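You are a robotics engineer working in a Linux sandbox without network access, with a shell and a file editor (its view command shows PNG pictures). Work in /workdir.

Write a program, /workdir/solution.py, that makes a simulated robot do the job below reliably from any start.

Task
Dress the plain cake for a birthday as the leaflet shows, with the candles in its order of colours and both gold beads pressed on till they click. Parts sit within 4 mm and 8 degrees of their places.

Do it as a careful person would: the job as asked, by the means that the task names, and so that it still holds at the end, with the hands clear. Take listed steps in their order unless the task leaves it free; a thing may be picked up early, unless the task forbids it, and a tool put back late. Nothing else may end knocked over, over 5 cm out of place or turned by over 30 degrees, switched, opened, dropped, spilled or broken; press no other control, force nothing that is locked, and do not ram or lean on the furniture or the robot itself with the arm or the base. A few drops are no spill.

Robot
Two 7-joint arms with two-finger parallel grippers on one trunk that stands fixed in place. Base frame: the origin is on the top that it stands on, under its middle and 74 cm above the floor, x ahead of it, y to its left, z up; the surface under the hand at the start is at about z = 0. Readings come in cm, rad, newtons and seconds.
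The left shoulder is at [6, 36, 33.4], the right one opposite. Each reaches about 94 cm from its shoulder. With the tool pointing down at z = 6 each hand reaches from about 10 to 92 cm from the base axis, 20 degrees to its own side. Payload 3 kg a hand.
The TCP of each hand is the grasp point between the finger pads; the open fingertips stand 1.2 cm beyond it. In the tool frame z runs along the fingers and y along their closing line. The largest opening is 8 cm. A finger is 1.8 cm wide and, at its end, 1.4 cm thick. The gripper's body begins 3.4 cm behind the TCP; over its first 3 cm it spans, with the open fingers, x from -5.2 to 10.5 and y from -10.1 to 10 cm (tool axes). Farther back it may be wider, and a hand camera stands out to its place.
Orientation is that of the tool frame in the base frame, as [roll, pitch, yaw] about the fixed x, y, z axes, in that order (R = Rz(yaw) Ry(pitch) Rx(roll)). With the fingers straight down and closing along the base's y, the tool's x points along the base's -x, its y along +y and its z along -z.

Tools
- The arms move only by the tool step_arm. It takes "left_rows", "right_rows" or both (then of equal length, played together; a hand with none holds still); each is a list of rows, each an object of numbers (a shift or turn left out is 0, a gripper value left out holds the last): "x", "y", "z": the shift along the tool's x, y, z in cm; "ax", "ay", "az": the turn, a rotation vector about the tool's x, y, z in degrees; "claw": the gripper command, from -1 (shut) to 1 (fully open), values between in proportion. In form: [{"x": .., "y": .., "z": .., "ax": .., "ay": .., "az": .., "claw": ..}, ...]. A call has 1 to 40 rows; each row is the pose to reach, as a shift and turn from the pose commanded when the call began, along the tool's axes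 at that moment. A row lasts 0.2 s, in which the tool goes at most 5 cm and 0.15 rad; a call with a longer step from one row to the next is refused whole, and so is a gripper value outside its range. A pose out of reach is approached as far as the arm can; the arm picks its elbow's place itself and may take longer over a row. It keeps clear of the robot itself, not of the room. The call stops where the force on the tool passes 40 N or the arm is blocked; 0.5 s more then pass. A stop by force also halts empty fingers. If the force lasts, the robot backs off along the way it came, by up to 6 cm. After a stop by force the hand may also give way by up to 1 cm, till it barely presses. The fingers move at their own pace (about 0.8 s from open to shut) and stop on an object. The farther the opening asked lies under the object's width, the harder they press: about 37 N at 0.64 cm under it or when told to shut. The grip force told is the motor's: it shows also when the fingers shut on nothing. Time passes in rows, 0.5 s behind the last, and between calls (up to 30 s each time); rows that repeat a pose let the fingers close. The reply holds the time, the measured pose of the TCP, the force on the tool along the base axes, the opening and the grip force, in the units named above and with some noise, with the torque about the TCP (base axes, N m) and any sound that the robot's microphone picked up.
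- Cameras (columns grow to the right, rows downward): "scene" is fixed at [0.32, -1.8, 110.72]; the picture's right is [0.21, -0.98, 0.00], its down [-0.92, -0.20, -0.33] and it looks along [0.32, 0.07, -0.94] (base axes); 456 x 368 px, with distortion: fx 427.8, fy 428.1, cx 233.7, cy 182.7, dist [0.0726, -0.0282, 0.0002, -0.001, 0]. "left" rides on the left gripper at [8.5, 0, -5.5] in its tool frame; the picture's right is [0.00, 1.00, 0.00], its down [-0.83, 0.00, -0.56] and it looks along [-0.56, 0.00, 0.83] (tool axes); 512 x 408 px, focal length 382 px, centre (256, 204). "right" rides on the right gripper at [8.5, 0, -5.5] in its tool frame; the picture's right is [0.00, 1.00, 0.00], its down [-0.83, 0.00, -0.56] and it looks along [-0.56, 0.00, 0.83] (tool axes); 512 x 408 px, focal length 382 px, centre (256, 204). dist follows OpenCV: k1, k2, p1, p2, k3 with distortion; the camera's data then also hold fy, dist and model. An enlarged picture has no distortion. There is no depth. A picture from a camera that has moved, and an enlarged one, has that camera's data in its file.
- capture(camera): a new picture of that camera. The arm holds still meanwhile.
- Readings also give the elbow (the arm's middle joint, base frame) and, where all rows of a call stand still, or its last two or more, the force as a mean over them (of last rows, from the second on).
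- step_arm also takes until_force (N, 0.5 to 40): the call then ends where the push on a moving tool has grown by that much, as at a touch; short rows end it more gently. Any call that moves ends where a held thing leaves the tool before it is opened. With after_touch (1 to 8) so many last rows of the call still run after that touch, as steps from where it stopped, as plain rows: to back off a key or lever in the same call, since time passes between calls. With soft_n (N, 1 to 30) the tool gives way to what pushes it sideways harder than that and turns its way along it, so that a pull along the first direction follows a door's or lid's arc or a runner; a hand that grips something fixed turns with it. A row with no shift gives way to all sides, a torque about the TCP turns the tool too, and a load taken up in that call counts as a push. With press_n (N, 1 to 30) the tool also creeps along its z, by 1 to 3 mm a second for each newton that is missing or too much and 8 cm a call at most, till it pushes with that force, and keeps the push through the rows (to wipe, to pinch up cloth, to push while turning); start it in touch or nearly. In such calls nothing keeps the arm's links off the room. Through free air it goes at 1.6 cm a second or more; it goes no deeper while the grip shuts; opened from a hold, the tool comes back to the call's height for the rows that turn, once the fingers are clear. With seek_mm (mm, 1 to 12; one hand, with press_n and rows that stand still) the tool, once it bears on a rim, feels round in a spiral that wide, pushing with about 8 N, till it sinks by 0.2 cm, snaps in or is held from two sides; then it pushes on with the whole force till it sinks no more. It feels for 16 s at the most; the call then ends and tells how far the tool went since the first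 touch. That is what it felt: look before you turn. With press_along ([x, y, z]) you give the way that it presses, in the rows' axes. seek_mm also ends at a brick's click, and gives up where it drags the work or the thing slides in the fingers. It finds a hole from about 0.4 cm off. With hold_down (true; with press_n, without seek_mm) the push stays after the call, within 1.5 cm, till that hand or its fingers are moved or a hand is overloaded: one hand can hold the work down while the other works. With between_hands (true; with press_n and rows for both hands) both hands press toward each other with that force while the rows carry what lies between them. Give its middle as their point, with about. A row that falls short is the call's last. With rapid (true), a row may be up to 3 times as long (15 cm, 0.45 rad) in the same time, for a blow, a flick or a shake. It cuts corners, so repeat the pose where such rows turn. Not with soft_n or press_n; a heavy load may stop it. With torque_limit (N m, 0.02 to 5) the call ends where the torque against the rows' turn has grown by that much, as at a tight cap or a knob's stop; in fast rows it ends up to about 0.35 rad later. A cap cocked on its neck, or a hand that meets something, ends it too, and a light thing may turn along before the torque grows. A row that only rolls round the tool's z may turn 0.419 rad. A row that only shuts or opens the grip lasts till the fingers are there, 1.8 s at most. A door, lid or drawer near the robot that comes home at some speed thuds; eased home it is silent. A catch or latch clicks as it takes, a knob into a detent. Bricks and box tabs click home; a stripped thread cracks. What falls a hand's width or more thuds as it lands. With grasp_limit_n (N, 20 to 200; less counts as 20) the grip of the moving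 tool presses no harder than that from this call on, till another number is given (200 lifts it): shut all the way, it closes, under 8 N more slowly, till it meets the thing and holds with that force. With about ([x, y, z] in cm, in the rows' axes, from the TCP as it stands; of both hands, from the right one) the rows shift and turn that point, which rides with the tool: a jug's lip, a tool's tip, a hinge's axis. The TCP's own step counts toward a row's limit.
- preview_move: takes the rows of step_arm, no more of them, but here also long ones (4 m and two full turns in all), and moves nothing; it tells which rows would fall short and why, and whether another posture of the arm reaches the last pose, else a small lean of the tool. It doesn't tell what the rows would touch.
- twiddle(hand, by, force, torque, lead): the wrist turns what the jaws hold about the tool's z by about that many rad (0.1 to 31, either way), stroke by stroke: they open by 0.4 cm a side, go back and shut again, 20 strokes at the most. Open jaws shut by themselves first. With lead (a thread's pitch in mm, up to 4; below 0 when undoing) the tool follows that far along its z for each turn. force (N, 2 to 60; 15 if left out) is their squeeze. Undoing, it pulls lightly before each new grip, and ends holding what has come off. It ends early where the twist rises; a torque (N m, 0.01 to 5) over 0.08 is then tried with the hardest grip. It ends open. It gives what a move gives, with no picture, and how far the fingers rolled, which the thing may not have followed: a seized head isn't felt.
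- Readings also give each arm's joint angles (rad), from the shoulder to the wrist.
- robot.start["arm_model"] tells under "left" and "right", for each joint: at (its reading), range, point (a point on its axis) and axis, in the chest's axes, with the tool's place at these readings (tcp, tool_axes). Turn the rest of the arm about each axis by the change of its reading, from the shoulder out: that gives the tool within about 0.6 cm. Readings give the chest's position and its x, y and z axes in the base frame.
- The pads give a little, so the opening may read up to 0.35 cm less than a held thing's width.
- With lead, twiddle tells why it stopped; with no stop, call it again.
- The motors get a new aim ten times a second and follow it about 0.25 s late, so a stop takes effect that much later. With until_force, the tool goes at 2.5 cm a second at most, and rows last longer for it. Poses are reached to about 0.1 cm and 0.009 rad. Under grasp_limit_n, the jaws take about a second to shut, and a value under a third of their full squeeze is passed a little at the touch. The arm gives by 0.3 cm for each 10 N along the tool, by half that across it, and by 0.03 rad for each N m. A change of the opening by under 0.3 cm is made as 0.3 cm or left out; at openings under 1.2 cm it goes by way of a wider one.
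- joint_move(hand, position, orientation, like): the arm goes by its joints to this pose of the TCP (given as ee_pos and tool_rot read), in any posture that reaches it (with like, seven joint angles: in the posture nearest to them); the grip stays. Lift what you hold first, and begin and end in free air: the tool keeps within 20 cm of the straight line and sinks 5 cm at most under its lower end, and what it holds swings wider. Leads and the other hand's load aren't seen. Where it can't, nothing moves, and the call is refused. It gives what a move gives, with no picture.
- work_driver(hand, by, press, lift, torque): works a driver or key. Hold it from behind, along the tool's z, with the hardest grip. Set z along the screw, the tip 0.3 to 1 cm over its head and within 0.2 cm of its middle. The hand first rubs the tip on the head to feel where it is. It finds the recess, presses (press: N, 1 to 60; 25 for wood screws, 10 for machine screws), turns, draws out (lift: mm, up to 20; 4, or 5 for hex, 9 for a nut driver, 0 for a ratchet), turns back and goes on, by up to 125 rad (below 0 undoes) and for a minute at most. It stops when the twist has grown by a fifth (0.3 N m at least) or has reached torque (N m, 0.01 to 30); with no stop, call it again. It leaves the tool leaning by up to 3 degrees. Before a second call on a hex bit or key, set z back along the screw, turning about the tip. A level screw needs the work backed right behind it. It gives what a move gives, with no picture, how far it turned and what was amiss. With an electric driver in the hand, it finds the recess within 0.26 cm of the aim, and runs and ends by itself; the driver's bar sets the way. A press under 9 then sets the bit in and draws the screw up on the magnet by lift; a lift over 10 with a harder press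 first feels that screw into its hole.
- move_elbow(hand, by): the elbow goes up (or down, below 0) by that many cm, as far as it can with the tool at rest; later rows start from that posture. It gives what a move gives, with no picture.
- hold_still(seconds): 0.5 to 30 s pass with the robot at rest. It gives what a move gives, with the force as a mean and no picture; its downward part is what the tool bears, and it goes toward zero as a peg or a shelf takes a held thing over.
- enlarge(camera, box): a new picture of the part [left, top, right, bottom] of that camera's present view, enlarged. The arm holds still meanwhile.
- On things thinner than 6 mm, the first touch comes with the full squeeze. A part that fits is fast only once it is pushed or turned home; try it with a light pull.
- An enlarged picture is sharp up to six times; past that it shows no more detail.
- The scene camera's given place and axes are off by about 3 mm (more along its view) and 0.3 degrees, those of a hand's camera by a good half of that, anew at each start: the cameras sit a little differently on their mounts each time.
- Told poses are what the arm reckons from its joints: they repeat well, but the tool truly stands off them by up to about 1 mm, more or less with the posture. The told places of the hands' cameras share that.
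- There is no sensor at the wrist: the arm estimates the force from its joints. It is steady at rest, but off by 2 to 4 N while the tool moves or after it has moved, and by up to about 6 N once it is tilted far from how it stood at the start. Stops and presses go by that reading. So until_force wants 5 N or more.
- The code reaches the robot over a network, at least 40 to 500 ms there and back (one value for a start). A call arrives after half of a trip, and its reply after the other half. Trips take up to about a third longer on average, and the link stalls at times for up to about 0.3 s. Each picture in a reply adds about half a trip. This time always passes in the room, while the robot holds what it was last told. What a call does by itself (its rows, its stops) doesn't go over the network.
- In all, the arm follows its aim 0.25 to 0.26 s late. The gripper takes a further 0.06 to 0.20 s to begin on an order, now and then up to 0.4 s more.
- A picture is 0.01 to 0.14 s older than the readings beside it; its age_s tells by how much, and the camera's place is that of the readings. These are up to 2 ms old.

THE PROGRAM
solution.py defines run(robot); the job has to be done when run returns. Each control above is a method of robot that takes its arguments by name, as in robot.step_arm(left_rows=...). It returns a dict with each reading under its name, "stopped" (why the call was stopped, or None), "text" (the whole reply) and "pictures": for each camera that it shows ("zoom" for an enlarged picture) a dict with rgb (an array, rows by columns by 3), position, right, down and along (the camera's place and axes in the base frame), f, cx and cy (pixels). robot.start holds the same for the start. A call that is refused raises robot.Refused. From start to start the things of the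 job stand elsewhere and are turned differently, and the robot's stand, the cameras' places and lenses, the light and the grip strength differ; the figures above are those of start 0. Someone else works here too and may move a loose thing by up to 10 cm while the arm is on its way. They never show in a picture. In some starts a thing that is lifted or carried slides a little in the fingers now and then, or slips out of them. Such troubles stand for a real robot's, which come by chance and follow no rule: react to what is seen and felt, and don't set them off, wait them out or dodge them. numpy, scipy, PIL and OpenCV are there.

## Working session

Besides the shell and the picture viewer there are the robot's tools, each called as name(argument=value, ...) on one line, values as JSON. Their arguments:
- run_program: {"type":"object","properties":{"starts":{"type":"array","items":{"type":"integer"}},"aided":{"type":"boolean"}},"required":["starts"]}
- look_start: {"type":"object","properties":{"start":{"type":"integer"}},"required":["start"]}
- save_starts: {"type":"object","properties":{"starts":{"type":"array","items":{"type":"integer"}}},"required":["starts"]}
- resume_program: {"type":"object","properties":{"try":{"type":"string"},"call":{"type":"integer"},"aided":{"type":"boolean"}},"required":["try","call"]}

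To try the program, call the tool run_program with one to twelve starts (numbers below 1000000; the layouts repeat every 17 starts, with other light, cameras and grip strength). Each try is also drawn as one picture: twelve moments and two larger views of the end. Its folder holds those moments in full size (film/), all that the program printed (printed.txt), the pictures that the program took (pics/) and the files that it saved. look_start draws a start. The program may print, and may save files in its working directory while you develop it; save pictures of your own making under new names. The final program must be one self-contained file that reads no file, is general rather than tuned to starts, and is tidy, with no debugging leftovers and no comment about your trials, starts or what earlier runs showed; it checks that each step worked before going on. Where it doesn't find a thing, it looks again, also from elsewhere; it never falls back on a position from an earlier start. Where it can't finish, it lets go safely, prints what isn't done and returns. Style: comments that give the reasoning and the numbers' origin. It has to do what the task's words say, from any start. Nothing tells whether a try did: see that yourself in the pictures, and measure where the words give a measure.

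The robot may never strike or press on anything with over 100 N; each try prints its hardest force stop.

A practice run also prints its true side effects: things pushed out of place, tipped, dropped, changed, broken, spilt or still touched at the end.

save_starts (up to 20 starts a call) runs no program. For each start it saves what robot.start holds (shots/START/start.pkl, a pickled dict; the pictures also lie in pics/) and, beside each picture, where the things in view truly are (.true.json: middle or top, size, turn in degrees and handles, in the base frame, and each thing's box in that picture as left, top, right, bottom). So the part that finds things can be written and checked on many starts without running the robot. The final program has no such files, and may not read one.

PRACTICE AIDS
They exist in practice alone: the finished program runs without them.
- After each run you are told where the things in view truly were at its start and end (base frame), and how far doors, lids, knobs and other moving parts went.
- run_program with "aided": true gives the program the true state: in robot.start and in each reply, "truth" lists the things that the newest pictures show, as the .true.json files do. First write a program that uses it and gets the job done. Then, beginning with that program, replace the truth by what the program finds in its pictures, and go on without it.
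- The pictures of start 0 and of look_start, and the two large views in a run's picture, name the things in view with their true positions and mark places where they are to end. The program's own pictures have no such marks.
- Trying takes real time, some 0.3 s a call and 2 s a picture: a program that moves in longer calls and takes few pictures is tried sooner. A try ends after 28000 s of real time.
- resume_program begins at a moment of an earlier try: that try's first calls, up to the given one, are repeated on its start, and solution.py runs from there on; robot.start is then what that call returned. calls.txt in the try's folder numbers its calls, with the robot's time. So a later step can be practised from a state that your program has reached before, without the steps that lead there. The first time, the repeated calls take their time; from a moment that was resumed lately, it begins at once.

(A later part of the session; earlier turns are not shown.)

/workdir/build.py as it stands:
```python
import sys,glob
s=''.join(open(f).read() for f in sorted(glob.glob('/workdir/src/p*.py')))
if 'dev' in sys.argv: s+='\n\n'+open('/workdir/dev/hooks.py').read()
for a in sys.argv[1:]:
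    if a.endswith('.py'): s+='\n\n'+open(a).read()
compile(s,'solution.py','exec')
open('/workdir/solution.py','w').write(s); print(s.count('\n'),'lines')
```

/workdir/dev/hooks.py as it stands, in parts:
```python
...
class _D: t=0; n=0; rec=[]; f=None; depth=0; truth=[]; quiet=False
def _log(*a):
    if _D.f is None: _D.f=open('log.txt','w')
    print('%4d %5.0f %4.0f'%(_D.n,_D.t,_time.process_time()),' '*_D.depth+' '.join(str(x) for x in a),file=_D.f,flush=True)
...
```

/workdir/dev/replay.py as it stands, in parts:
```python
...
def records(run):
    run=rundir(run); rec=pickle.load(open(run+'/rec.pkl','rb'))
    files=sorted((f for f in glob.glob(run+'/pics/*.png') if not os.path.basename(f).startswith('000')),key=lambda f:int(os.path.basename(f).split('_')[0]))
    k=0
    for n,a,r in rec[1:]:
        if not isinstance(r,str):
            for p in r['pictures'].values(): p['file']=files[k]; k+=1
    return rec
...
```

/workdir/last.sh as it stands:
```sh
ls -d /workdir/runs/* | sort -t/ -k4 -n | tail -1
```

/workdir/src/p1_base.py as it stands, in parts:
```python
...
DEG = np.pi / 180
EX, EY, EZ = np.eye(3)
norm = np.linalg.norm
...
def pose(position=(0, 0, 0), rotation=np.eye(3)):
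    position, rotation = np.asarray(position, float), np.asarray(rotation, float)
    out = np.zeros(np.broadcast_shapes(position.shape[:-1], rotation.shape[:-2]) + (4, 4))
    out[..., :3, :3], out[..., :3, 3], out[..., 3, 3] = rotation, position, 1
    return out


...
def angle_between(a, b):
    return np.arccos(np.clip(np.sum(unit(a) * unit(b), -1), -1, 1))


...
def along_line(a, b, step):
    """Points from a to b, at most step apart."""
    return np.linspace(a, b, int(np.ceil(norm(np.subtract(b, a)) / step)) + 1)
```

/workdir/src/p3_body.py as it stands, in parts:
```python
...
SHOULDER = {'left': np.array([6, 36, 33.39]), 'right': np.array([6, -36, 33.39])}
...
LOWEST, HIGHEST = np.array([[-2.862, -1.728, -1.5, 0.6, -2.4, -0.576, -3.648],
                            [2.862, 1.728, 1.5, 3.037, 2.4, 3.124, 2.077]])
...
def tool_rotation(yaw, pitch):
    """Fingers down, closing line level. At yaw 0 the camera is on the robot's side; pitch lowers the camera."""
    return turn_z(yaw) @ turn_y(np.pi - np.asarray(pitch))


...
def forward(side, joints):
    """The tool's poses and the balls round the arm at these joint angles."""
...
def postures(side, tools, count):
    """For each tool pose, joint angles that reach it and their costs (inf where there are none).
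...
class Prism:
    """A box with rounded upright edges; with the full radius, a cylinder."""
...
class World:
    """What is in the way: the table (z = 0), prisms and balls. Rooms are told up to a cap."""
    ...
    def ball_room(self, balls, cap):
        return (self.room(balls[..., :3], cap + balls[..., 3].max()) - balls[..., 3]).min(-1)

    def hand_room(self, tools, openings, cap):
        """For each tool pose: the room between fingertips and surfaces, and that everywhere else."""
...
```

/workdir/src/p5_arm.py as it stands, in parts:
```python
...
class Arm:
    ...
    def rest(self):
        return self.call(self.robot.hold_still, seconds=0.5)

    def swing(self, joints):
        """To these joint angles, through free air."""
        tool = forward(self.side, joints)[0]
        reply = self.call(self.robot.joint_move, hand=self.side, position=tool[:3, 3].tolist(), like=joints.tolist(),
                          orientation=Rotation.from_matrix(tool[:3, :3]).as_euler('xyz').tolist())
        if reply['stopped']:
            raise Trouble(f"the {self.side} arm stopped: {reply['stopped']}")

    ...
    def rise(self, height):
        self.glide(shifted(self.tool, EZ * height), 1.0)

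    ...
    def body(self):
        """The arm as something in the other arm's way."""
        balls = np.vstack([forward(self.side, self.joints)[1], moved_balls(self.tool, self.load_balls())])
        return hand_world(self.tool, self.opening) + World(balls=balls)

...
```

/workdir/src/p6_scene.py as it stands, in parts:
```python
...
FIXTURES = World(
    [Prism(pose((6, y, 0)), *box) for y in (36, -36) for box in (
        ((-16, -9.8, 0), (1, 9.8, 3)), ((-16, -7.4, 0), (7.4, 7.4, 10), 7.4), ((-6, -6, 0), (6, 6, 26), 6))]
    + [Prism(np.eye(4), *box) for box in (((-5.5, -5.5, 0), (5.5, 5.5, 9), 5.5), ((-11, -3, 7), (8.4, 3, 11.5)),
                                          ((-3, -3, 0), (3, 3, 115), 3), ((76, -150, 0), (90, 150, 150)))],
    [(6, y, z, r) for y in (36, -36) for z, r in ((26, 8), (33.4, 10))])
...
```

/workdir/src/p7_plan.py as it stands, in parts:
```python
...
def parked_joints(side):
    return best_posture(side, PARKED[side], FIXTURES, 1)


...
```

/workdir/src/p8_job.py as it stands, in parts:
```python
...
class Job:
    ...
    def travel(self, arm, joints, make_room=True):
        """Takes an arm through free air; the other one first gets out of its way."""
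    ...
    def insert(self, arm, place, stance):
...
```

```bash
cd /workdir; cut -c1-220 $(./last.sh)/log.txt | head -120
```

```text
   2     8    0 find_leaflet 
   6    14    0  go_look -> right [31.1 -0.  45. ] p8 y0
   8    14    1 find_leaflet -> (['red', 'yellow', 'green', 'blue', 'purple'], '[60.23 -0.48 13.87] t60 s0.53 e43.3')
   8    14    1 survey 
  12    23    2  go_look -> left [39.8  1.  45.6] p34 y15
  18    32    2  go_look -> right [ 40.8 -26.5  40.6] p34 y-15
  22    37    2  go_look -> right [ 33.5 -21.8  32.6] p4 y-15
  27    44    2  go_look -> left [38.5 30.5 40.6] p34 y15
  31    47    3  go_look -> left [32.5 29.8 33.9] p14 y15
  36    54    3  go_look -> right [ 39.8 -31.   45.6] p34 y-15
  41    60    3  go_look -> left [39.8 31.  45.6] p34 y15
  44    63    3  go_look -> left [39.4 58.  35.6] p34 y15
  46    63    3 survey -> ('[33.9   3.96  7.54] t0 s0.00 e0.0', 2, ['gold', 'gold', 'yellow', 'purple', 'blue', 'red', 'green'])
  48    67    3 go_look -> left [39.7 31.  45.6] p34 y15
  50    67    5 examine -> pink [41.28  5.83  7.5 ] []
  51    67    7 examine -> pink [27.15  3.86  7.5 ] []
  52    67   10 examine -> pink [37.87 12.03  7.5 ] []
  53    67   12 examine -> pink [36.14 12.69  7.5 ] []
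  54    67   15 examine -> pink [30.82 12.45  7.5 ] []
  55    67   17 examine -> pink [33.75 13.01  7.5 ] []
  56    67   19 examine -> pink [29.19 11.65  7.5 ] []
  57    67   19 examine -> gold [54.65 57.98  0.  ] ['[53.52 58.14  0.73] t7 s0.82 e1.4']
  58    67   20 examine -> gold [46.67 55.5   0.  ] ['[47.21 56.76  1.21] t0 s0.89 e1.3']
  59    67   20 examine -> white [43.16 35.66  0.7 ] ['[42.94 35.78  1.9 ] t99 s0.83 e6.2']
  60    67   21 examine -> white [29.23 48.79  0.  ] ['[29.26 48.88  1.89] t180 s0.69 e3.8']
  61    67   22 examine -> white [31.99 24.61  0.7 ] ['[31.98 24.78  1.7 ] t100 s0.71 e4.4']
  62    67   22 examine -> white [45.96 39.8   0.7 ] ['[45.72 39.56  2.53] t1 s0.81 e6.9']
  63    67   23 examine -> white [46.8  22.72  0.  ] ['[46.4  23.13  2.06] t1 s0.79 e6.4']
  67    97   23 go_look -> right [ 39.8 -31.   45.6] p34 y-15
  69    97   25 examine -> pink [ 25.44 -36.69   0.  ] []
  69    97   25 fill ===== left pole
  69    97   25  pick pole
  69    97   27   picking -> right [ 43.5 -19.7  13.8] p0 y78 held [-0.  0. 13.] a0 rise [0.  0.  2.5]
  73   107   27   follow pole True d [-0.14  0.09  0.03] [ 43.33 -19.62   8.3 ] t0 s0.77 e9.2 err [ 0.03 -0.02 -0.1 ] t0
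  75   110   27   follow pole True d [0.01 0.01 0.  ] [ 43.33 -19.61   8.31] t0 s0.81 e11.4 err [ 0.03 -0.01 -0.09] t0
  77   114   27   shut_on -> 0.61 of 0.60
  80   118   27  insert right [39.9  0.4 18.2] p0 y91
  84   123   27   see_load -> True s0.71 d[-0.03  0.   -0.03] a0.2 err [-0.04  0.04 -0.04] t0
  84   123   27   follow cake True d [-0.    0.01 -0.03] [33.89  3.97  7.51] t0 s0.64 e12.1 
  86   125   27   see_load -> True s0.69 d[-0.03 -0.   -0.03] a0.2 err [ 0.02  0.01 -0.03] t1
  86   125   27   follow cake True d [-0.01  0.    0.  ] [33.89  3.97  7.51] t0 s0.66 e13.0 
  88   127   28   see_load -> True s0.68 d[-0.12 -0.01  0.05] a0.4 err [ 0.03  0.11 -0.13] t1
  88   127   28   follow cake True d [ 0.01 -0.01 -0.01] [33.9   3.96  7.5 ] t0 s0.66 e12.7 
  90   129   28   see_load -> True s0.71 d[-0.14 -0.01  0.08] a0.5 err [ 0.07  0.09 -0.16] t0
  90   129   28   follow cake True d [ 0.01 -0.   -0.01] [33.91  3.96  7.49] t0 s0.68 e13.2 
  93   136   28   push_home -> (np.True_, array([0.02, 0.01, 0.1 ]), array([0.2, 1. , 1.4]))
  97   140   28   follow pole True d [-0.03  0.08 -0.16] [39.92  0.51 12.53] t1 s0.83 e10.0 err [ 0.02  0.01 -0.17] t0
  97   140   28   sits -> (np.True_, '[39.92  0.51 12.53] t1 s0.83 e10.0', array([-0.03,  0.08, -0.16]), 'err [ 0.02  0.01 -0.17] t0')
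  97   140   28 fill ===== right pole
  97   140   28  pick pole
  97   140   29   picking -> right [ 44.7 -29.7  13.8] p0 y85 held [-0.  0. 13.] a0 rise [0.  0.  2.5]
 101   147   29   follow pole True d [-0.08  0.21 -0.05] [ 44.58 -29.49   8.23] t0 s0.85 e10.7 err [-0.02  0.11 -0.17] t0
 103   149   29   follow pole True d [-0.03  0.   -0.03] [ 44.55 -29.49   8.2 ] t1 s0.88 e12.2 err [-0.05  0.11 -0.2 ] t0
 105   153   29   shut_on -> 0.58 of 0.60
 108   158   29  insert right [28.   0.3 18.2] p0 y111
 112   162   30   see_load -> True s0.77 d[-0.05 -0.   -0.02] a0.2 err [-0.04  0.16 -0.13] t1
 112   162   30   follow cake True d [-0.02  0.03  0.01] [33.89  3.99  7.5 ] t0 s0.64 e12.3 
 114   164   30   see_load -> True s0.76 d[-0.06 -0.   -0.02] a0.2 err [-0.08  0.13 -0.21] t1
 114   164   30   follow cake True d [-0.   -0.02 -0.02] [33.88  3.97  7.47] t0 s0.66 e12.9 
 116   166   30   see_load -> True s0.75 d[-0.06 -0.   -0.01] a0.2 err [-0.08  0.04 -0.09] t1
 116   166   30   follow cake True d [ 0.01 -0.01  0.01] [33.9   3.96  7.48] t0 s0.70 e13.8 
 118   168   30   see_load -> True s0.75 d[-0.07 -0.   -0.01] a0.2 err [-0.05  0.07 -0.12] t1
 118   168   30   follow cake True d [ 0. -0. -0.] [33.9   3.96  7.48] t0 s0.69 e14.0 
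 121   175   30   push_home -> (np.True_, array([ 0.05, -0.01,  0.05]), array([0.9, 1.4, 0.7]))
 125   179   30   follow pole True d [-0.05  0.07 -0.19] [27.89  0.36 12.5 ] t1 s0.81 e9.7 err [-0.01  0.06 -0.2 ] t0
 125   179   30   sits -> (np.True_, '[27.89  0.36 12.5 ] t1 s0.81 e9.7', array([-0.05,  0.07, -0.19]), 'err [-0.01  0.06 -0.2 ] t0')
 125   179   30 fill ===== banner
 125   179   30  pick banner
 125   179   30   study banner [ 31.34 -35.13   1.62] t13 s0.52 e5.5
 127   183   30    go_look -> right [ 34.1 -32.4  22.5] p34 y45
 133   194   32    go_look -> left [ 28.5 -24.8  20.9] p6 y-75
 134   194   33   study -> [ 31.1  -34.97   2.4 ] t10 s0.58 e29.9 err [-0.1   0.13  0.1 ] t0
 134   194   33   picking -> right [ 31.1 -35.2   3.5] p10 y-165 held [0.1 0.  2.6] a0 rise [0.  0.  3.5]
 141   207   33   follow banner True d [0.22 0.04 0.09] [ 31.32 -34.93   2.49] t8 s0.77 e16.1 err [0.12 0.17 0.19] t0
 143   210   33   follow banner True d [-0.02 -0.23  0.13] [ 31.3  -35.16   2.62] t1 s0.88 e17.2 err [ 0.1  -0.06  0.32] t0
 145   213   33   shut_on -> 0.24 of 0.30
 148   217   33  insert right [34.   0.5 18.4] p0 y1
 150   219   34   REFUSED joint_move it found no way there; nothing moved
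 150   219   34   TROUBLE in insert the right arm refused: it found no way there; nothing moved
 151   220   34  insert right [33.8  0.5 18.4] p0 y-179
 152   220   34   REFUSED joint_move it found no way there; nothing moved
 152   220   34   TROUBLE in insert the right arm refused: it found no way there; nothing moved
 153   222   34  insert right [34.   0.5 18.4] p0 y1
 154   222   35   REFUSED joint_move it found no way there; nothing moved
 154   222   35   TROUBLE in insert the right arm refused: it found no way there; nothing moved
 155   224   38  lay_down right [ 43.1 -51.    2.7] p0 y30
 156   224   38   REFUSED joint_move it found no way there; nothing moved
 156   224   38   TROUBLE in lay_down the right arm refused: it found no way there; nothing moved
 157   229   41  lay_down right [ 43.1 -51.    2.7] p0 y30
 158   229   42   REFUSED joint_move it found no way there; nothing moved
 158   229   42   TROUBLE in lay_down the right arm refused: it found no way there; nothing moved
 159   234   45  lay_down right [ 43.1 -51.    2.7] p0 y30
 160   234   46   REFUSED joint_move it found no way there; nothing moved
 160   234   46   TROUBLE in lay_down the right arm refused: it found no way there; nothing moved
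 161   239   49  lay_down right [ 43.1 -51.    2.7] p0 y30
 162   239   49   REFUSED joint_move it found no way there; nothing moved
 162   239   49   TROUBLE in lay_down the right arm refused: it found no way there; nothing moved
 163   244   52  lay_down right [ 43.1 -51.    2.7] p0 y30
 164   244   53   REFUSED joint_move it found no way there; nothing moved
 164   244   53   TROUBLE in lay_down the right arm refused: it found no way there; nothing moved
 165   249   56  lay_down right [ 43.1 -51.    2.7] p0 y30
 166   249   56   REFUSED joint_move it found no way there; nothing moved
 166   249   56   TROUBLE in lay_down the right arm refused: it found no way there; nothing moved
 167   254   60  lay_down right [ 43.1 -51.    2.7] p0 y30
 168   254   60   REFUSED joint_move it found no way there; nothing moved
 168   254   60   TROUBLE in lay_down the right arm refused: it found no way there; nothing moved
 169   259   63  lay_down right [ 43.1 -51.    2.7] p0 y30
 170   259   63   REFUSED joint_move it found no way there; nothing moved
 170   259   63   TROUBLE in lay_down the right arm refused: it found no way there; nothing moved
 171   264   66  lay_down right [ 43.1 -51.    2.7] p0 y30
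 172   264   67   REFUSED joint_move it found no way there; nothing moved
 172   264   67   TROUBLE in lay_down the right arm refused: it found no way there; nothing moved
 173   268   69  lay_down right [ 43.1 -51.    2.7] p0 y30
 174   268   70   REFUSED joint_move it found no way there; nothing moved
 174   268   70   TROUBLE in lay_down the right arm refused: it found no way there; nothing moved
 174   268   70  TROUBLE in fill the banner could not be put in place
 175   268   70 REFUSED joint_move it found no way there; nothing moved
 175   268   70 Traceback (most recent call last):
  File "solution.py", line 913, in call
    return self.read(control(**arguments))
```

View /workdir/runs/023_start0/film.png

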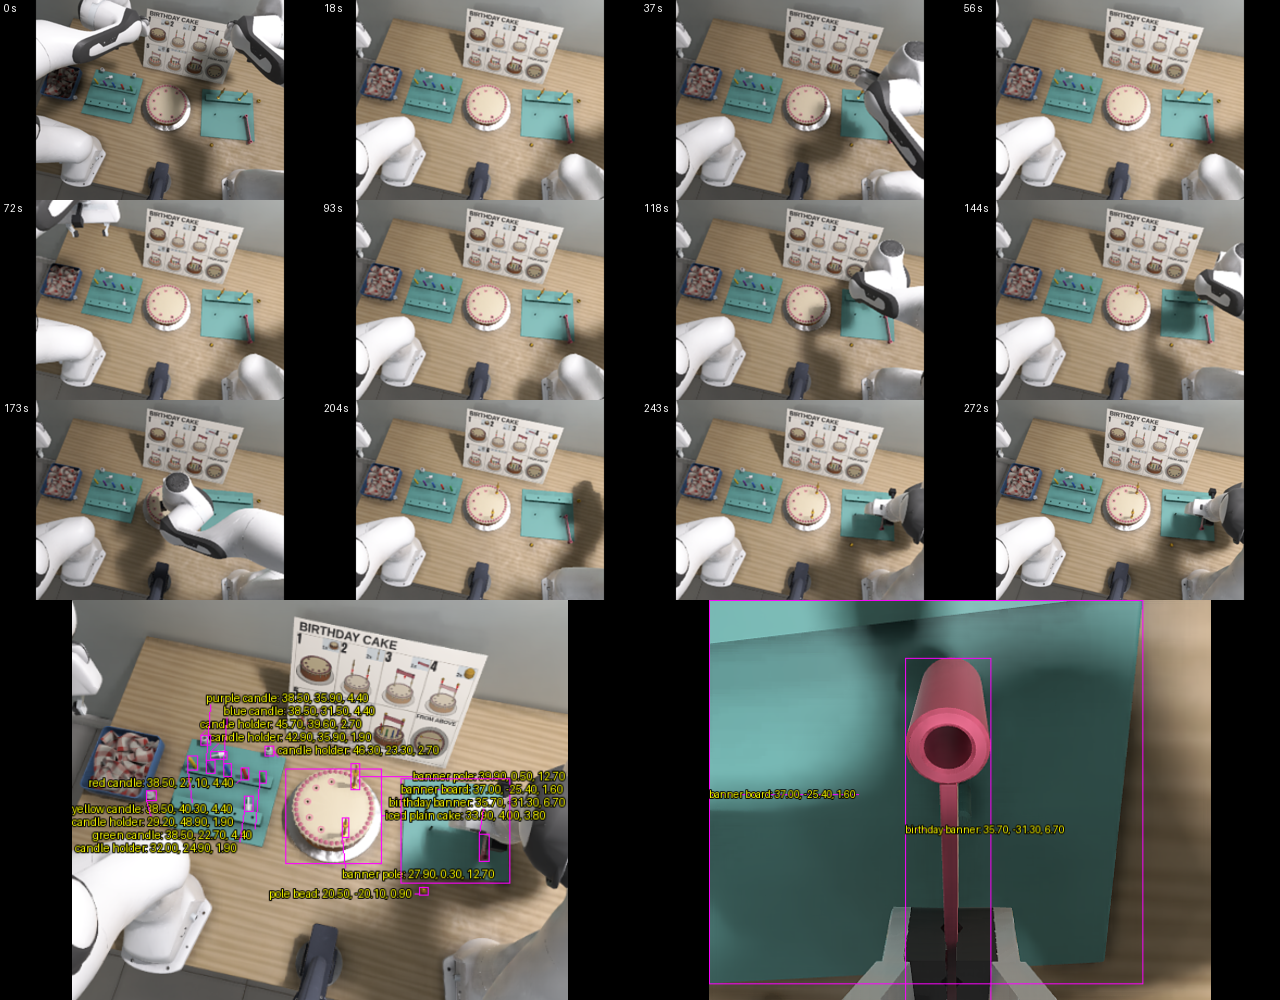

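```bash
cd /workdir; cat > /tmp/a.py <<'E'
from dev.lib import *
from dev.replay import *
rec=records('last')
for i in range(134,158):
    n,a,r=rec[i]
    if n=='joint_move':
        print(i,n,a['hand'],np.array(a['position']),np.array(a['like']))
        if not isinstance(r,str): print('    ->',np.array(r[a['hand']+'_ee_pos']),np.array(r[a['hand']+'_joint angles']))
        else: print('    ->',r)
    elif n in('step_arm','hold_still'): print(i,n,np.array(r['right_ee_pos']),np.array(r['right_joint angles']))
print(rec[149][2]['text'])
E
python3 /tmp/a.py 2>&1 || PYTHONPATH=$PYTHONPATH:/workdir python3 /tmp/a.py
```

```text
135 joint_move left [49.131 33.644 36.091] [ 0.043 -0.256  0.066  2.247 -0.127  1.344 -0.119]
    -> [49.18 33.58 36.12] [ 0.059 -0.255  0.051  2.244 -0.127  1.344 -0.117]
136 joint_move left [30.  52.2 40. ] [-0.45  -0.625 -0.068  2.443 -0.107  1.666 -0.19 ]
    -> [30.07 52.14 40.  ] [-0.459 -0.625 -0.061  2.442 -0.101  1.665 -0.194]
137 hold_still [ 29.99 -52.18  39.99] [-0.457 -0.623 -0.061  2.442 -0.105  1.667 -0.195]
138 joint_move right [ 50.422 -50.438  17.974] [ 0.135 -0.023 -0.525  2.608 -1.55   0.253 -0.968]
    -> [ 50.41 -50.39  18.02] [ 0.086 -0.024 -0.473  2.609 -1.546  0.257 -0.965]
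139 joint_move right [ 31.051 -35.188   8.48 ] [ 0.444  0.289 -0.766  2.694 -2.303 -0.484 -1.369]
    -> [ 31.01 -35.17   8.51] [ 0.421  0.283 -0.74   2.691 -2.323 -0.478 -1.347]
140 hold_still [ 31.06 -35.13   8.5 ] [ 0.422  0.284 -0.738  2.69  -2.321 -0.478 -1.346]
142 step_arm [ 31.15 -35.1    5.04] [ 0.192  0.318 -0.538  2.763 -2.047 -0.326 -1.662]
144 step_arm [ 31.29 -35.16   3.76] [ 0.456  0.358 -0.66   2.731 -2.136 -0.244 -1.433]
145 step_arm [ 31.29 -35.16   3.76] [ 0.456  0.358 -0.661  2.733 -2.133 -0.244 -1.429]
146 step_arm [ 31.23 -35.17   5.  ] [ 0.597  0.347 -0.789  2.724 -2.21  -0.293 -1.332]
147 step_arm [ 31.28 -35.12   8.5 ] [ 0.915  0.307 -1.066  2.695 -2.423 -0.398 -1.07 ]
148 hold_still [ 31.29 -35.12   8.5 ] [ 0.913  0.307 -1.066  2.695 -2.423 -0.396 -1.07 ]
149 joint_move right [ 35.52  -31.33    8.131] [ 0.854  0.266 -0.929  2.677 -2.227 -0.302 -0.936]
    -> [ 35.52 -31.36   8.19] [ 0.89   0.276 -0.972  2.684 -2.19  -0.312 -0.974]
150 joint_move right [ 31.272 -35.168  32.488] [ 0.9   -1.306 -0.691  2.835 -0.663  1.56  -2.691]
    -> it found no way there; nothing moved
151 hold_still [ 35.52 -31.34   8.12] [ 0.887  0.278 -0.967  2.684 -2.187 -0.312 -0.977]
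152 joint_move right [ 39.194 -33.523  21.841] [ 1.16  -1.344 -1.202  2.919 -1.398  1.337 -2.022]
    -> it found no way there; nothing moved
153 hold_still [ 35.52 -31.33   8.12] [ 0.887  0.278 -0.967  2.684 -2.187 -0.312 -0.977]
154 joint_move right [ 38.944 -33.285  21.529] [ 1.167 -1.358 -1.215  2.923 -1.402  1.349 -1.971]
    -> it found no way there; nothing moved
155 hold_still [ 35.52 -31.33   8.12] [ 0.887  0.278 -0.967  2.684 -2.187 -0.312 -0.977]
156 joint_move right [ 39.396 -33.612  21.188] [ 1.154 -1.316 -1.224  2.922 -1.421  1.303 -1.978]
    -> it found no way there; nothing moved
157 hold_still [ 35.52 -31.34   8.12] [ 0.887  0.278 -0.967  2.684 -2.187 -0.312 -0.977]
time: 219.2
left_ee_pos: [30.05, 52.15, 40.01]
left_tool_rot: [-3.138, -0.348, -2.841]
left_wrist_force: [0.4, -0.4, -1.0]
left_moment: [-0.04, -0.11, 0.23]
left_gripper_width: 7.99
left_grasp_force: 0.1
left_joint angles: [-0.459, -0.625, -0.061, 2.443, -0.101, 1.665, -0.194]
left_elbow: [-4.8, 31.19, 63.79]
right_ee_pos: [35.52, -31.36, 8.19]
right_tool_rot: [-3.123, -0.112, 0.011]
right_wrist_force: [-1.4, 0.8, 0.9]
right_moment: [-0.16, -0.24, -0.09]
right_gripper_width: 0.24
right_grasp_force: 22.3
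right_joint angles: [0.89, 0.276, -0.972, 2.684, -2.19, -0.312, -0.974]
right_elbow: [19.48, -30.09, 62.5]
chest position: [-0.0, -0.01, 33.38]
chest axes: [[1.0, 0.0, 0.0], [0.0, 1.0, 0.0], [0.0, 0.0, 1.0]]
```

```bash
cd /workdir; cat > v/a.py <<'E'
import sys; sys.path.insert(0,'/workdir')
from dev.lib import *
from dev.replay import *
rec=records('last')
cur={}
for i,(n,a,r) in enumerate(rec):
    if n=='joint_move':
        s=a['hand']; st=along_line(cur[s],np.array(a['like']),0.05); T,B=forward(s,st); p=T[:,:3,3]
        dev=norm(p-np.linspace(p[0],p[-1],len(p)),axis=1).max(); sink=p[[0,-1],2].min()-p[:,2].min()
        hr=FIXTURES.hand_room(T,1,30).min(0)
        # hand vs own upper arm/forearm
        own=[World(balls=b[:2]).hand_room(t[None],1,30)[1,0] for t,b in zip(T,B)]
        fo=[World(balls=b[2:6]).hand_room(t[None],1,30)[1,0] for t,b in zip(T,B)]
        wr=norm(B[:,6:,:3]-SHOULDER[s],axis=2).min()
        print(i,'REF' if isinstance(r,str) else 'ok ',s,'dev %.1f sink %.1f fix %.1f up %.1f fore %.1f wr %.1f'%(dev,sink,hr.min(),min(own),min(fo),wr),np.array(a['like']).round(2))
    if not isinstance(r,str) and 'left_ee_pos' in r:
        for s in SHOULDER: cur[s]=np.array(r[s+'_joint angles'])
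E
python3 v/a.py
```

```text
3 ok  left dev 4.5 sink 0.0 fix 14.8 up 26.6 fore 6.2 wr 39.8 [-0.45 -0.62 -0.07  2.44 -0.11  1.67 -0.19]
5 ok  right dev 3.0 sink 0.0 fix 16.0 up 30.0 fore 2.7 wr 46.2 [ 0.67 -0.45  0.28  2.23  0.02  1.26  0.92]
9 ok  right dev 11.6 sink 0.0 fix 14.8 up 26.6 fore 2.7 wr 39.8 [-0.45 -0.62 -0.07  2.44 -0.11  1.67 -0.19]
11 ok  left dev 10.1 sink 0.0 fix 14.8 up 26.7 fore 1.1 wr 39.8 [-0.56 -0.03  1.14  1.77  0.48  1.79  0.85]
15 ok  left dev 10.0 sink 0.0 fix 14.8 up 26.6 fore 1.0 wr 39.8 [-0.45 -0.62 -0.07  2.44 -0.11  1.67 -0.19]
17 ok  right dev 2.9 sink 0.0 fix 14.7 up 26.6 fore 4.6 wr 39.8 [ 0.14 -0.26 -0.01  2.14  0.22  1.82  0.39]
21 ok  right dev 0.8 sink 0.0 fix 13.1 up 27.2 fore 4.6 wr 30.7 [ 0.32 -0.74  0.12  2.74  0.13  1.2   0.62]
24 ok  right dev 4.2 sink 0.0 fix 11.9 up 26.6 fore 4.7 wr 30.7 [-0.45 -0.62 -0.07  2.44 -0.11  1.67 -0.19]
26 ok  left dev 2.0 sink 0.0 fix 14.7 up 26.0 fore 5.0 wr 39.8 [ 0.06 -0.34 -0.01  2.21  0.18  1.84  0.31]
30 ok  left dev 0.4 sink 0.0 fix 9.9 up 26.1 fore 5.0 wr 32.4 [ 0.14 -0.75  0.01  2.69  0.11  1.43  0.39]
33 ok  left dev 2.3 sink 0.0 fix 9.9 up 26.6 fore 5.8 wr 32.4 [-0.45 -0.62 -0.07  2.44 -0.11  1.67 -0.19]
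35 ok  right dev 2.0 sink 0.0 fix 14.8 up 25.0 fore 3.8 wr 39.8 [ 0.02 -0.3   0.01  2.05  0.18  1.97  0.31]
38 ok  right dev 2.0 sink 0.0 fix 14.8 up 25.0 fore 3.8 wr 39.8 [-0.45 -0.62 -0.07  2.44 -0.11  1.67 -0.19]
40 ok  left dev 2.0 sink 0.0 fix 14.7 up 25.0 fore 3.8 wr 39.8 [ 0.02 -0.3   0.01  2.05  0.18  1.97  0.31]
43 ok  left dev 2.6 sink 0.0 fix 17.8 up 25.1 fore 3.8 wr 49.3 [-0.52 -0.09  0.01  2.08 -0.14  1.73 -0.23]
47 ok  left dev 2.6 sink 0.0 fix 17.8 up 25.0 fore 3.8 wr 49.3 [ 0.02 -0.3   0.01  2.05  0.18  1.97  0.31]
64 ok  left dev 2.0 sink 0.0 fix 14.8 up 25.0 fore 3.8 wr 39.8 [-0.45 -0.62 -0.07  2.44 -0.11  1.67 -0.19]
66 ok  right dev 2.0 sink 0.0 fix 14.7 up 25.0 fore 3.8 wr 39.7 [ 0.02 -0.3   0.01  2.05  0.18  1.97  0.31]
70 ok  right dev 3.5 sink 0.0 fix 17.2 up 20.3 fore 3.8 wr 32.7 [ 0.07 -0.2   0.35  2.68  0.11  0.66 -1.02]
81 ok  right dev 2.0 sink 0.0 fix 18.5 up 20.2 fore 3.9 wr 32.8 [ 0.84 -0.17 -0.02  2.18 -0.    1.13 -0.76]
82 ok  right dev 0.5 sink 0.0 fix 23.0 up 24.7 fore 4.0 wr 42.8 [ 0.91 -0.03 -0.09  2.35 -0.    0.82 -0.76]
98 ok  right dev 2.9 sink 0.0 fix 18.1 up 20.3 fore 4.3 wr 31.4 [ 0.07 -0.24  0.1   2.73  0.04  0.65 -1.35]
109 ok  right dev 4.8 sink 0.0 fix 13.7 up 20.2 fore 2.9 wr 31.6 [ 0.67 -0.42  0.33  2.41  0.14  1.14 -1.02]
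110 ok  right dev 0.5 sink 0.0 fix 13.6 up 24.7 fore 2.9 wr 35.3 [ 0.64 -0.26  0.39  2.59  0.14  0.8  -1.01]
126 ok  right dev 3.8 sink 0.3 fix 12.4 up 22.0 fore 4.1 wr 31.9 [ 0.14 -0.32  0.16  2.69 -0.23  1.31 -0.38]
129 ok  right dev 3.1 sink 0.0 fix 12.3 up 22.3 fore 6.1 wr 31.8 [-0.45 -0.62 -0.07  2.44 -0.11  1.67 -0.19]
131 ok  left dev 10.1 sink 0.0 fix 12.9 up 26.7 fore 6.1 wr 39.8 [ 0.44  0.04  0.17  2.09 -0.13  1.08 -0.07]
132 ok  left dev 3.8 sink 0.0 fix 4.4 up 21.2 fore 7.6 wr 49.5 [ 0.94  0.41  0.29  1.89 -0.15  0.76  0.  ]
135 ok  left dev 11.5 sink 0.0 fix 4.4 up 21.2 fore 7.1 wr 45.3 [ 0.04 -0.26  0.07  2.25 -0.13  1.34 -0.12]
136 ok  left dev 3.0 sink 0.0 fix 14.8 up 26.6 fore 6.2 wr 39.8 [-0.45 -0.62 -0.07  2.44 -0.11  1.67 -0.19]
138 ok  right dev 11.7 sink 0.0 fix 14.8 up 17.4 fore 5.3 wr 30.6 [ 0.14 -0.02 -0.52  2.61 -1.55  0.25 -0.97]
139 ok  right dev 4.5 sink 0.0 fix 6.9 up 8.4 fore 4.6 wr 26.5 [ 0.44  0.29 -0.77  2.69 -2.3  -0.48 -1.37]
149 ok  right dev 0.1 sink 0.0 fix 6.8 up 8.4 fore 5.0 wr 25.7 [ 0.85  0.27 -0.93  2.68 -2.23 -0.3  -0.94]
150 REF right dev 16.3 sink 0.0 fix 6.8 up 8.5 fore 3.5 wr 25.2 [ 0.9  -1.31 -0.69  2.84 -0.66  1.56 -2.69]
152 REF right dev 12.1 sink 0.0 fix 6.8 up 8.4 fore 2.1 wr 20.6 [ 1.16 -1.34 -1.2   2.92 -1.4   1.34 -2.02]
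154 REF right dev 12.2 sink 0.0 fix 6.8 up 8.4 fore 2.0 wr 20.5 [ 1.17 -1.36 -1.21  2.92 -1.4   1.35 -1.97]
156 REF right dev 11.7 sink 0.0 fix 6.8 up 8.4 fore 2.2 wr 20.5 [ 1.15 -1.32 -1.22  2.92 -1.42  1.3  -1.98]
158 REF right dev 11.7 sink 0.0 fix 6.8 up 8.4 fore 2.2 wr 20.5 [ 1.15 -1.32 -1.22  2.92 -1.42  1.3  -1.98]
160 REF right dev 11.7 sink 0.0 fix 6.8 up 8.4 fore 2.2 wr 20.5 [ 1.15 -1.32 -1.22  2.92 -1.42  1.3  -1.98]
162 REF right dev 11.7 sink 0.0 fix 6.8 up 8.4 fore 2.2 wr 20.5 [ 1.15 -1.32 -1.22  2.92 -1.42  1.3  -1.98]
164 REF right dev 11.7 sink 0.0 fix 6.8 up 8.4 fore 2.2 wr 20.5 [ 1.15 -1.32 -1.22  2.92 -1.42  1.3  -1.98]
166 REF right dev 11.7 sink 0.0 fix 6.8 up 8.4 fore 2.2 wr 20.5 [ 1.15 -1.32 -1.22  2.92 -1.42  1.3  -1.98]
168 REF right dev 11.7 sink 0.0 fix 6.8 up 8.4 fore 2.2 wr 20.5 [ 1.15 -1.32 -1.22  2.92 -1.42  1.3  -1.98]
170 REF right dev 11.7 sink 0.0 fix 6.8 up 8.4 fore 2.2 wr 20.5 [ 1.15 -1.32 -1.22  2.92 -1.42  1.3  -1.98]
172 REF right dev 11.7 sink 0.0 fix 6.8 up 8.4 fore 2.2 wr 20.5 [ 1.15 -1.32 -1.22  2.92 -1.42  1.3  -1.98]
174 REF right dev 11.7 sink 0.0 fix 6.8 up 8.4 fore 2.2 wr 20.5 [ 1.15 -1.32 -1.22  2.92 -1.42  1.3  -1.98]
175 REF right dev 11.7 sink 0.0 fix 6.8 up 8.4 fore 2.2 wr 20.6 [ 1.16 -1.32 -1.23  2.92 -1.44  1.31 -1.97]
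```

```bash
cd /workdir; cat > dev/probe2.py <<'E'
def probe(robot):
    job=Job(robot); rng=np.random.default_rng(1); out=[]
    for a in job.arms.values(): a.rise(14)
    arm=job.arms['right']; other=job.arms['left']
    job.travel(other,parked_joints('left'),make_room=False)
    world=FIXTURES+other.body()+World([Prism(np.eye(4),(45,-40,0),(76,40,28)),Prism(np.eye(4),(20,-15,0),(50,20,9)),Prism(np.eye(4),(20,-45,0),(50,-10,16))])
    while len(out)<400:
        if rng.random()<0.5: q=rng.uniform(LOWEST+0.08,HIGHEST-0.08)
        else:
            T=pose(rng.uniform((15,-70,5),(60,20,45)),tool_rotation(rng.uniform(0,7),rng.uniform(-1,1)))
            qs,c=postures('right',T,100); qs=qs[np.isfinite(c)]
            if not len(qs): continue
            q=qs[rng.integers(len(qs))]
        q=arm.joints+(q-arm.joints)*rng.choice([1,1,0.6])
        st=along_line(arm.joints,q,0.05); T,B=forward('right',st); p=T[:,:3,3]
        if p[-1,0]<10 or p[-1,2]>70 or T[-1,2,2]>0.3: continue
        room=np.minimum(world.hand_room(T,8,4).min(0),world.ball_room(B,4))
        if room.min()<2: continue
        dev=norm(p-np.linspace(p[0],p[-1],len(p)),axis=1).max()
        if dev>24 or p[:,2].min()<p[[0,-1],2].min()-6: continue
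        a=arm.joints.copy(); t0=_D.t
        try: arm.swing(q); arm.rest(); out.append((a,q,None,arm.joints.copy(),_D.t-t0))
        except Trouble as e: out.append((a,q,str(e),None,0))
    _pickle.dump(out,open('moves.pkl','wb'))
E
python3 build.py dev dev/probe2.py
```

```text
2236 lines
```

run_program(starts=[0], aided=true)

```text
start 0: the simulator could not run this start; take another
```

```bash
cd /workdir; ls -t runs | head -3; ls $(./last.sh); tail -5 $(./last.sh)/log.txt | cut -c1-200; wc -l $(./last.sh)/calls.txt
```

```text
024_start0
023_start0
022_start4
log.txt
pics
printed.txt
solution.py
 271   657    3 STOPPED joint_move stopped (right hand): the arm was blocked (hand on something outside); the commanded pose is now the measured one
 272   658    3 STOPPED joint_move stopped (right hand): the arm was blocked (hand on something outside); the commanded pose is now the measured one
 273   659    3 STOPPED joint_move stopped (right hand): the arm was blocked; the commanded pose is now the measured onewc: /workdir/runs/024_start0/calls.txt: No such file or directory
```

```bash
cd /workdir; cut -c1-160 $(./last.sh)/log.txt | head -60; wc -l $(./last.sh)/log.txt; cat $(./last.sh)/printed.txt | head
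```

```text
 271   657    3 STOPPED joint_move stopped (right hand): the arm was blocked (hand on something outside); the commanded pose is now the measured one
 272   658    3 STOPPED joint_move stopped (right hand): the arm was blocked (hand on something outside); the commanded pose is now the measured one
 273   659    3 STOPPED joint_move stopped (right hand): the arm was blocked; the commanded pose is now the measured one
3 /workdir/runs/024_start0/log.txt
```

```bash
cd /workdir; sed -n 147,153p runs/023_start0/calls.txt | cut -c1-200; cat > dev/probe3.py <<'E'
def probe(robot):
    def go(q,tag):
        T=forward('right',q)[0]
        try:
            robot.joint_move(hand='right',position=T[:3,3].tolist(),like=q.tolist(),orientation=Rotation.from_matrix(T[:3,:3]).as_euler('xyz').tolist())
            r=robot.hold_still(seconds=0.5); now=np.array(r['right_joint angles']); _log(tag,'ok',q,now,T[:3,3]); return True
        except robot.Refused as e: _log(tag,'refused',q,T[:3,3]); return False
    a=np.array(robot.start['right_joint angles'])
    for b in ([0.9,-1.306,-0.691,2.835,-0.663,1.56,-2.691],[1.154,-1.316,-1.224,2.922,-1.421,1.303,-1.978],parked_joints('right')):
        b=np.array(b)
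        for k in (1,0.85,0.7,0.5,0.3,0.15):
            if go(a+(b-a)*k,'part %.2f'%k):
                if k<1 and go(b,'rest'): pass
                for j in (0.7,0.4,0.15,0): 
                    if j<k: go(a+(b-a)*j,'back %.2f'%j)
                break
E
python3 build.py dev dev/probe3.py
```

```text
147 215.9 s step_arm
148 217.1 s hold_still
149 219.2 s joint_move
150 220.5 s hold_still
151 222.5 s hold_still
152 224.4 s hold_still
153 229.1 s hold_still
2228 lines
```

resume_program(try="023_start0", call=149, aided=true)

```text
start 0: the program ran to its end; ended at 251 s after 33 calls; force stops 0; side effects: bd banner is still touched; picture: runs/025_start0/film.png
truly, at the start (base frame, cm): iced plain cake middle [33.9, 4.0, 3.8], turned -179.0 degrees; candle holder middle [42.9, 35.9, 1.9], turned -160.0 degrees; red candle middle [38.5, 27.1, 4.4], turned -90.0 degrees; candle holder middle [45.7, 39.6, 2.7], turned -57.0 degrees; yellow candle middle [38.5, 40.3, 4.4], turned -90.0 degrees; candle holder middle [29.2, 48.9, 1.9], turned -16.0 degrees; green candle middle [38.5, 22.7, 4.4], turned -90.0 degrees; candle holder middle [32.0, 24.9, 1.9], turned 97.0 degrees; blue candle middle [38.5, 31.5, 4.4], turned -90.0 degrees; candle holder middle [46.3, 23.3, 2.7], turned -150.0 degrees; purple candle middle [38.5, 35.9, 4.4], turned -90.0 degrees; banner pole middle [43.3, -19.6, 8.4], turned -83.0 degrees; banner pole middle [44.6, -29.6, 8.4], turned -83.0 degrees; birthday banner middle [31.2, -35.1, 2.3], turned 15.0 degrees; pole bead middle [20.5, -20.1, 0.9], turned 62.0 degrees; pole bead middle [46.7, -39.4, 0.9], turned 80.0 degrees
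truly, at the end (base frame, cm): iced plain cake middle [33.9, 4.0, 3.8], turned -179.0 degrees; candle holder middle [42.9, 35.9, 1.9], turned -160.0 degrees; red candle middle [38.5, 27.1, 4.4], turned -90.0 degrees; candle holder middle [45.7, 39.6, 2.7], turned -57.0 degrees; yellow candle middle [38.5, 40.3, 4.4], turned -90.0 degrees; candle holder middle [29.2, 48.9, 1.9], turned -16.0 degrees; green candle middle [38.5, 22.7, 4.4], turned -90.0 degrees; candle holder middle [32.0, 24.9, 1.9], turned 97.0 degrees; blue candle middle [38.5, 31.5, 4.4], turned -90.0 degrees; candle holder middle [46.3, 23.3, 2.7], turned -150.0 degrees; purple candle middle [38.5, 35.9, 4.4], turned -90.0 degrees; banner pole middle [39.9, 0.5, 12.7], turned -70.0 degrees; banner pole middle [27.9, 0.3, 12.7], turned -59.0 degrees; birthday banner middle [35.6, -31.4, 6.1], turned 0.0 degrees; pole bead middle [20.5, -20.1, 0.9], turned 62.0 degrees; banner board middle [37.0, -25.4, 1.6], turned -83.0 degrees
```

```bash
cd /workdir; grep -v REFUSED $(./last.sh)/log.txt | cut -c1-200
```

```text
   1     0    0 part 1.00 refused [ 0.9  -1.31 -0.69  2.83 -0.66  1.56 -2.69] [ 31.29 -35.18  32.51]
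   2     0    0 part 0.85 refused [ 0.9  -1.07 -0.73  2.81 -0.89  1.28 -2.43] [ 38.65 -35.59  31.14]
   3     0    0 part 0.70 refused [ 0.9  -0.83 -0.78  2.79 -1.12  1.   -2.18] [ 44.5  -35.01  29.47]
   4     0    0 part 0.50 refused [ 0.9  -0.52 -0.83  2.76 -1.43  0.62 -1.83] [ 48.86 -32.41  25.35]
   5     0    0 part 0.30 refused [ 0.89 -0.2  -0.89  2.73 -1.73  0.25 -1.49] [ 47.83 -29.64  18.38]
   7   223    0 part 0.15 ok [ 0.89  0.04 -0.93  2.71 -1.96 -0.03 -1.23] [ 0.84  0.04 -0.88  2.71 -1.95 -0.03 -1.25] [ 43.07 -29.32  12.5 ]
   8   223    0 rest refused [ 0.9  -1.31 -0.69  2.83 -0.66  1.56 -2.69] [ 31.29 -35.18  32.51]
  10   225    0 back 0.00 ok [ 0.89  0.28 -0.97  2.68 -2.19 -0.31 -0.97] [ 0.88  0.27 -0.95  2.68 -2.21 -0.3  -0.95] [ 35.53 -31.39   8.16]
  11   225    0 part 1.00 refused [ 1.15 -1.32 -1.22  2.92 -1.42  1.3  -1.98] [ 39.4  -33.6   21.18]
  12   225    0 part 0.85 refused [ 1.11 -1.08 -1.19  2.89 -1.54  1.06 -1.83] [ 43.32 -34.72  22.2 ]
  13   225    0 part 0.70 refused [ 1.07 -0.84 -1.15  2.85 -1.65  0.82 -1.68] [ 46.03 -34.56  22.61]
  14   225    0 part 0.50 refused [ 1.02 -0.52 -1.1   2.8  -1.81  0.5  -1.48] [ 47.32 -32.82  20.97]
  16   229    0 part 0.30 ok [ 0.97 -0.2  -1.05  2.76 -1.96  0.17 -1.28] [ 0.92 -0.18 -1.    2.75 -1.96  0.15 -1.26] [ 45.29 -30.93  16.45]
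  17   229    0 rest refused [ 1.15 -1.32 -1.22  2.92 -1.42  1.3  -1.98] [ 39.4  -33.6   21.18]
  19   231    0 back 0.15 ok [ 0.93  0.04 -1.01  2.72 -2.07 -0.07 -1.12] [ 0.93  0.04 -1.    2.71 -2.1  -0.07 -1.09] [ 41.34 -30.52  12.07]
  21   234    0 back 0.00 ok [ 0.89  0.28 -0.97  2.68 -2.19 -0.31 -0.97] [ 0.87  0.27 -0.96  2.68 -2.19 -0.31 -0.97] [ 35.53 -31.39   8.16]
  22   234    0 part 1.00 refused [-0.45 -0.62 -0.07  2.44 -0.11  1.67 -0.19] [ 30.  -52.2  40. ]
  23   234    0 part 0.85 refused [-0.25 -0.49 -0.2   2.48 -0.42  1.37 -0.31] [ 35.21 -57.92  35.43]
  24   234    0 part 0.70 refused [-0.05 -0.35 -0.34  2.52 -0.73  1.07 -0.43] [ 42.02 -59.66  31.1 ]
  25   234    0 part 0.50 refused [ 0.22 -0.17 -0.52  2.56 -1.15  0.68 -0.58] [ 50.27 -54.41  24.52]
  27   238    0 part 0.30 ok [ 0.49  0.01 -0.7   2.61 -1.57  0.28 -0.74] [ 0.53  0.01 -0.74  2.61 -1.55  0.28 -0.75] [ 51.53 -43.13  16.56]
  29   242    0 rest ok [-0.45 -0.62 -0.07  2.44 -0.11  1.67 -0.19] [-0.46 -0.63 -0.06  2.44 -0.1   1.66 -0.19] [ 30.  -52.2  40. ]
  31   248    0 back 0.15 ok [ 0.69  0.14 -0.84  2.65 -1.88 -0.02 -0.86] [ 0.63  0.13 -0.78  2.65 -1.85  0.   -0.89] [ 45.69 -35.22  11.09]
  33   251    0 back 0.00 ok [ 0.89  0.28 -0.97  2.68 -2.19 -0.31 -0.97] [ 0.89  0.28 -0.97  2.68 -2.19 -0.31 -0.97] [ 35.53 -31.39   8.16]
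  33   251    0 END
```

```bash
cd /workdir; cat > v/a.py <<'E'
import sys; sys.path.insert(0,'/workdir')
from dev.lib import *
from dev.replay import *
from scipy.spatial.transform import Slerp
for run,lo in (('025_start0',0),('023_start0',80)):
  rec=records(run); cur={}
  for i,(n,a,r) in enumerate(rec[:153]):
    if n=='joint_move' and i>lo and a['hand']=='right':
        s=a['hand']; st=along_line(cur[s],np.array(a['like']),0.02); T,B=forward(s,st); p=T[:,:3,3]
        dev=norm(p-np.linspace(p[0],p[-1],len(p)),axis=1).max()
        R=Rotation.from_matrix(T[:,:3,:3]); sl=Slerp([0,1],R[[0,-1]])(np.linspace(0,1,len(p)))
        od=(R*sl.inv()).magnitude().max()/DEG
        up=T[:,2,:3]; u0=angle_between(up,up[0])/DEG; u1=angle_between(up,up[-1])/DEG
        tz=angle_between(T[:,:3,2],-EZ)/DEG
        print(i,'REF' if isinstance(r,str) else 'ok ','w%.1f'%w,'len %.0f dev %.1f odev %.0f up0 max %.0f end %.0f up1 max %.0f  minmax %.0f tilt %.0f %.0f %.0f dq %.2f'%(norm(p[0]-p[-1]),dev,od,u0.max(),u0[-1],u1.max(),np.minimum(u0,u1).max(),tz[0],tz.max(),tz[-1],np.abs(st[0]-st[-1]).max()))
    if not isinstance(r,str) and 'left_ee_pos' in r:
        for s in SHOULDER: cur[s]=np.array(r[s+'_joint angles'])
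        w=r['right_gripper_width']
E
python3 v/a.py
```

```text
1 REF w0.2 len 25 dev 16.3 odev 35 up0 max 30 end 7 up1 max 36  minmax 30 tilt 7 36 1 dq 1.87
2 REF w0.2 len 24 dev 12.8 odev 27 up0 max 30 end 11 up1 max 24  minmax 24 tilt 7 36 14 dq 1.59
3 REF w0.2 len 23 dev 9.3 odev 20 up0 max 30 end 21 up1 max 21  minmax 12 tilt 7 36 26 dq 1.31
4 REF w0.2 len 22 dev 5.1 odev 11 up0 max 30 end 29 up1 max 29  minmax 15 tilt 7 36 35 dq 0.94
5 REF w0.2 len 16 dev 2.0 odev 4 up0 max 27 end 27 up1 max 27  minmax 14 tilt 7 33 33 dq 0.56
6 ok  w0.2 len 9 dev 0.5 odev 1 up0 max 17 end 17 up1 max 17  minmax 8 tilt 7 23 23 dq 0.28
8 REF w0.2 len 24 dev 12.0 odev 27 up0 max 23 end 23 up1 max 37  minmax 15 tilt 23 36 1 dq 1.59
9 ok  w0.2 len 9 dev 0.6 odev 1 up0 max 16 end 16 up1 max 16  minmax 8 tilt 23 23 7 dq 0.28
11 REF w0.2 len 14 dev 12.0 odev 27 up0 max 31 end 8 up1 max 23  minmax 23 tilt 7 37 15 dq 1.61
12 REF w0.2 len 16 dev 9.0 odev 21 up0 max 31 end 18 up1 max 18  minmax 12 tilt 7 37 25 dq 1.36
13 REF w0.2 len 18 dev 6.3 odev 15 up0 max 30 end 26 up1 max 26  minmax 13 tilt 7 37 33 dq 1.12
14 REF w0.2 len 17 dev 3.3 odev 8 up0 max 30 end 30 up1 max 30  minmax 15 tilt 7 37 37 dq 0.80
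15 ok  w0.2 len 13 dev 1.2 odev 3 up0 max 25 end 25 up1 max 25  minmax 12 tilt 7 31 31 dq 0.48
17 REF w0.2 len 8 dev 6.6 odev 15 up0 max 17 end 17 up1 max 23  minmax 8 tilt 31 37 15 dq 1.16
18 ok  w0.2 len 6 dev 0.3 odev 1 up0 max 10 end 10 up1 max 10  minmax 5 tilt 31 31 21 dq 0.22
20 ok  w0.2 len 7 dev 0.3 odev 1 up0 max 15 end 15 up1 max 15  minmax 7 tilt 21 21 7 dq 0.24
22 REF w0.2 len 38 dev 21.7 odev 179 up0 max 32 end 14 up1 max 24  minmax 24 tilt 7 37 20 dq 2.08
23 REF w0.2 len 38 dev 17.6 odev 24 up0 max 32 end 15 up1 max 16  minmax 16 tilt 7 37 21 dq 1.77
24 REF w0.2 len 37 dev 13.5 odev 15 up0 max 32 end 24 up1 max 24  minmax 16 tilt 7 37 29 dq 1.46
25 REF w0.2 len 32 dev 8.0 odev 7 up0 max 32 end 31 up1 max 31  minmax 18 tilt 7 37 37 dq 1.04
26 ok  w0.2 len 22 dev 3.2 odev 3 up0 max 27 end 27 up1 max 27  minmax 14 tilt 7 34 34 dq 0.62
28 ok  w0.2 len 33 dev 12.0 odev 15 up0 max 17 end 17 up1 max 24  minmax 13 tilt 34 37 20 dq 1.45
30 ok  w0.2 len 37 dev 16.9 odev 24 up0 max 24 end 5 up1 max 20  minmax 20 tilt 20 37 23 dq 1.77
32 ok  w0.2 len 11 dev 1.0 odev 1 up0 max 17 end 17 up1 max 17  minmax 8 tilt 23 23 7 dq 0.34
81 ok  w0.6 len 26 dev 2.0 odev 1 up0 max 1 end 0 up1 max 1  minmax 1 tilt 0 1 0 dq 0.74
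82 ok  w0.6 len 12 dev 0.5 odev 0 up0 max 0 end 0 up1 max 0  minmax 0 tilt 0 0 0 dq 0.31
98 ok  w1.3 len 31 dev 2.9 odev 0 up0 max 0 end 0 up1 max 0  minmax 0 tilt 0 0 0 dq 0.74
109 ok  w0.6 len 38 dev 4.8 odev 1 up0 max 1 end 1 up1 max 1  minmax 0 tilt 1 1 0 dq 0.59
110 ok  w0.6 len 12 dev 0.5 odev 0 up0 max 0 end 0 up1 max 0  minmax 0 tilt 0 0 0 dq 0.34
126 ok  w1.3 len 33 dev 3.8 odev 1 up0 max 34 end 34 up1 max 34  minmax 18 tilt 0 34 34 dq 0.62
129 ok  w1.3 len 27 dev 3.1 odev 1 up0 max 14 end 14 up1 max 14  minmax 7 tilt 34 34 20 dq 0.61
138 ok  w1.3 len 30 dev 11.7 odev 16 up0 max 23 end 15 up1 max 15  minmax 15 tilt 20 38 34 dq 1.45
139 ok  w1.3 len 26 dev 4.5 odev 4 up0 max 33 end 33 up1 max 33  minmax 18 tilt 34 34 10 dq 0.76
149 ok  w0.2 len 6 dev 0.1 odev 0 up0 max 7 end 7 up1 max 7  minmax 4 tilt 1 7 7 dq 0.20
150 REF w0.2 len 25 dev 16.3 odev 35 up0 max 30 end 7 up1 max 36  minmax 30 tilt 7 36 1 dq 1.87
152 REF w0.2 len 14 dev 12.1 odev 28 up0 max 31 end 8 up1 max 23  minmax 23 tilt 6 37 14 dq 1.65
```

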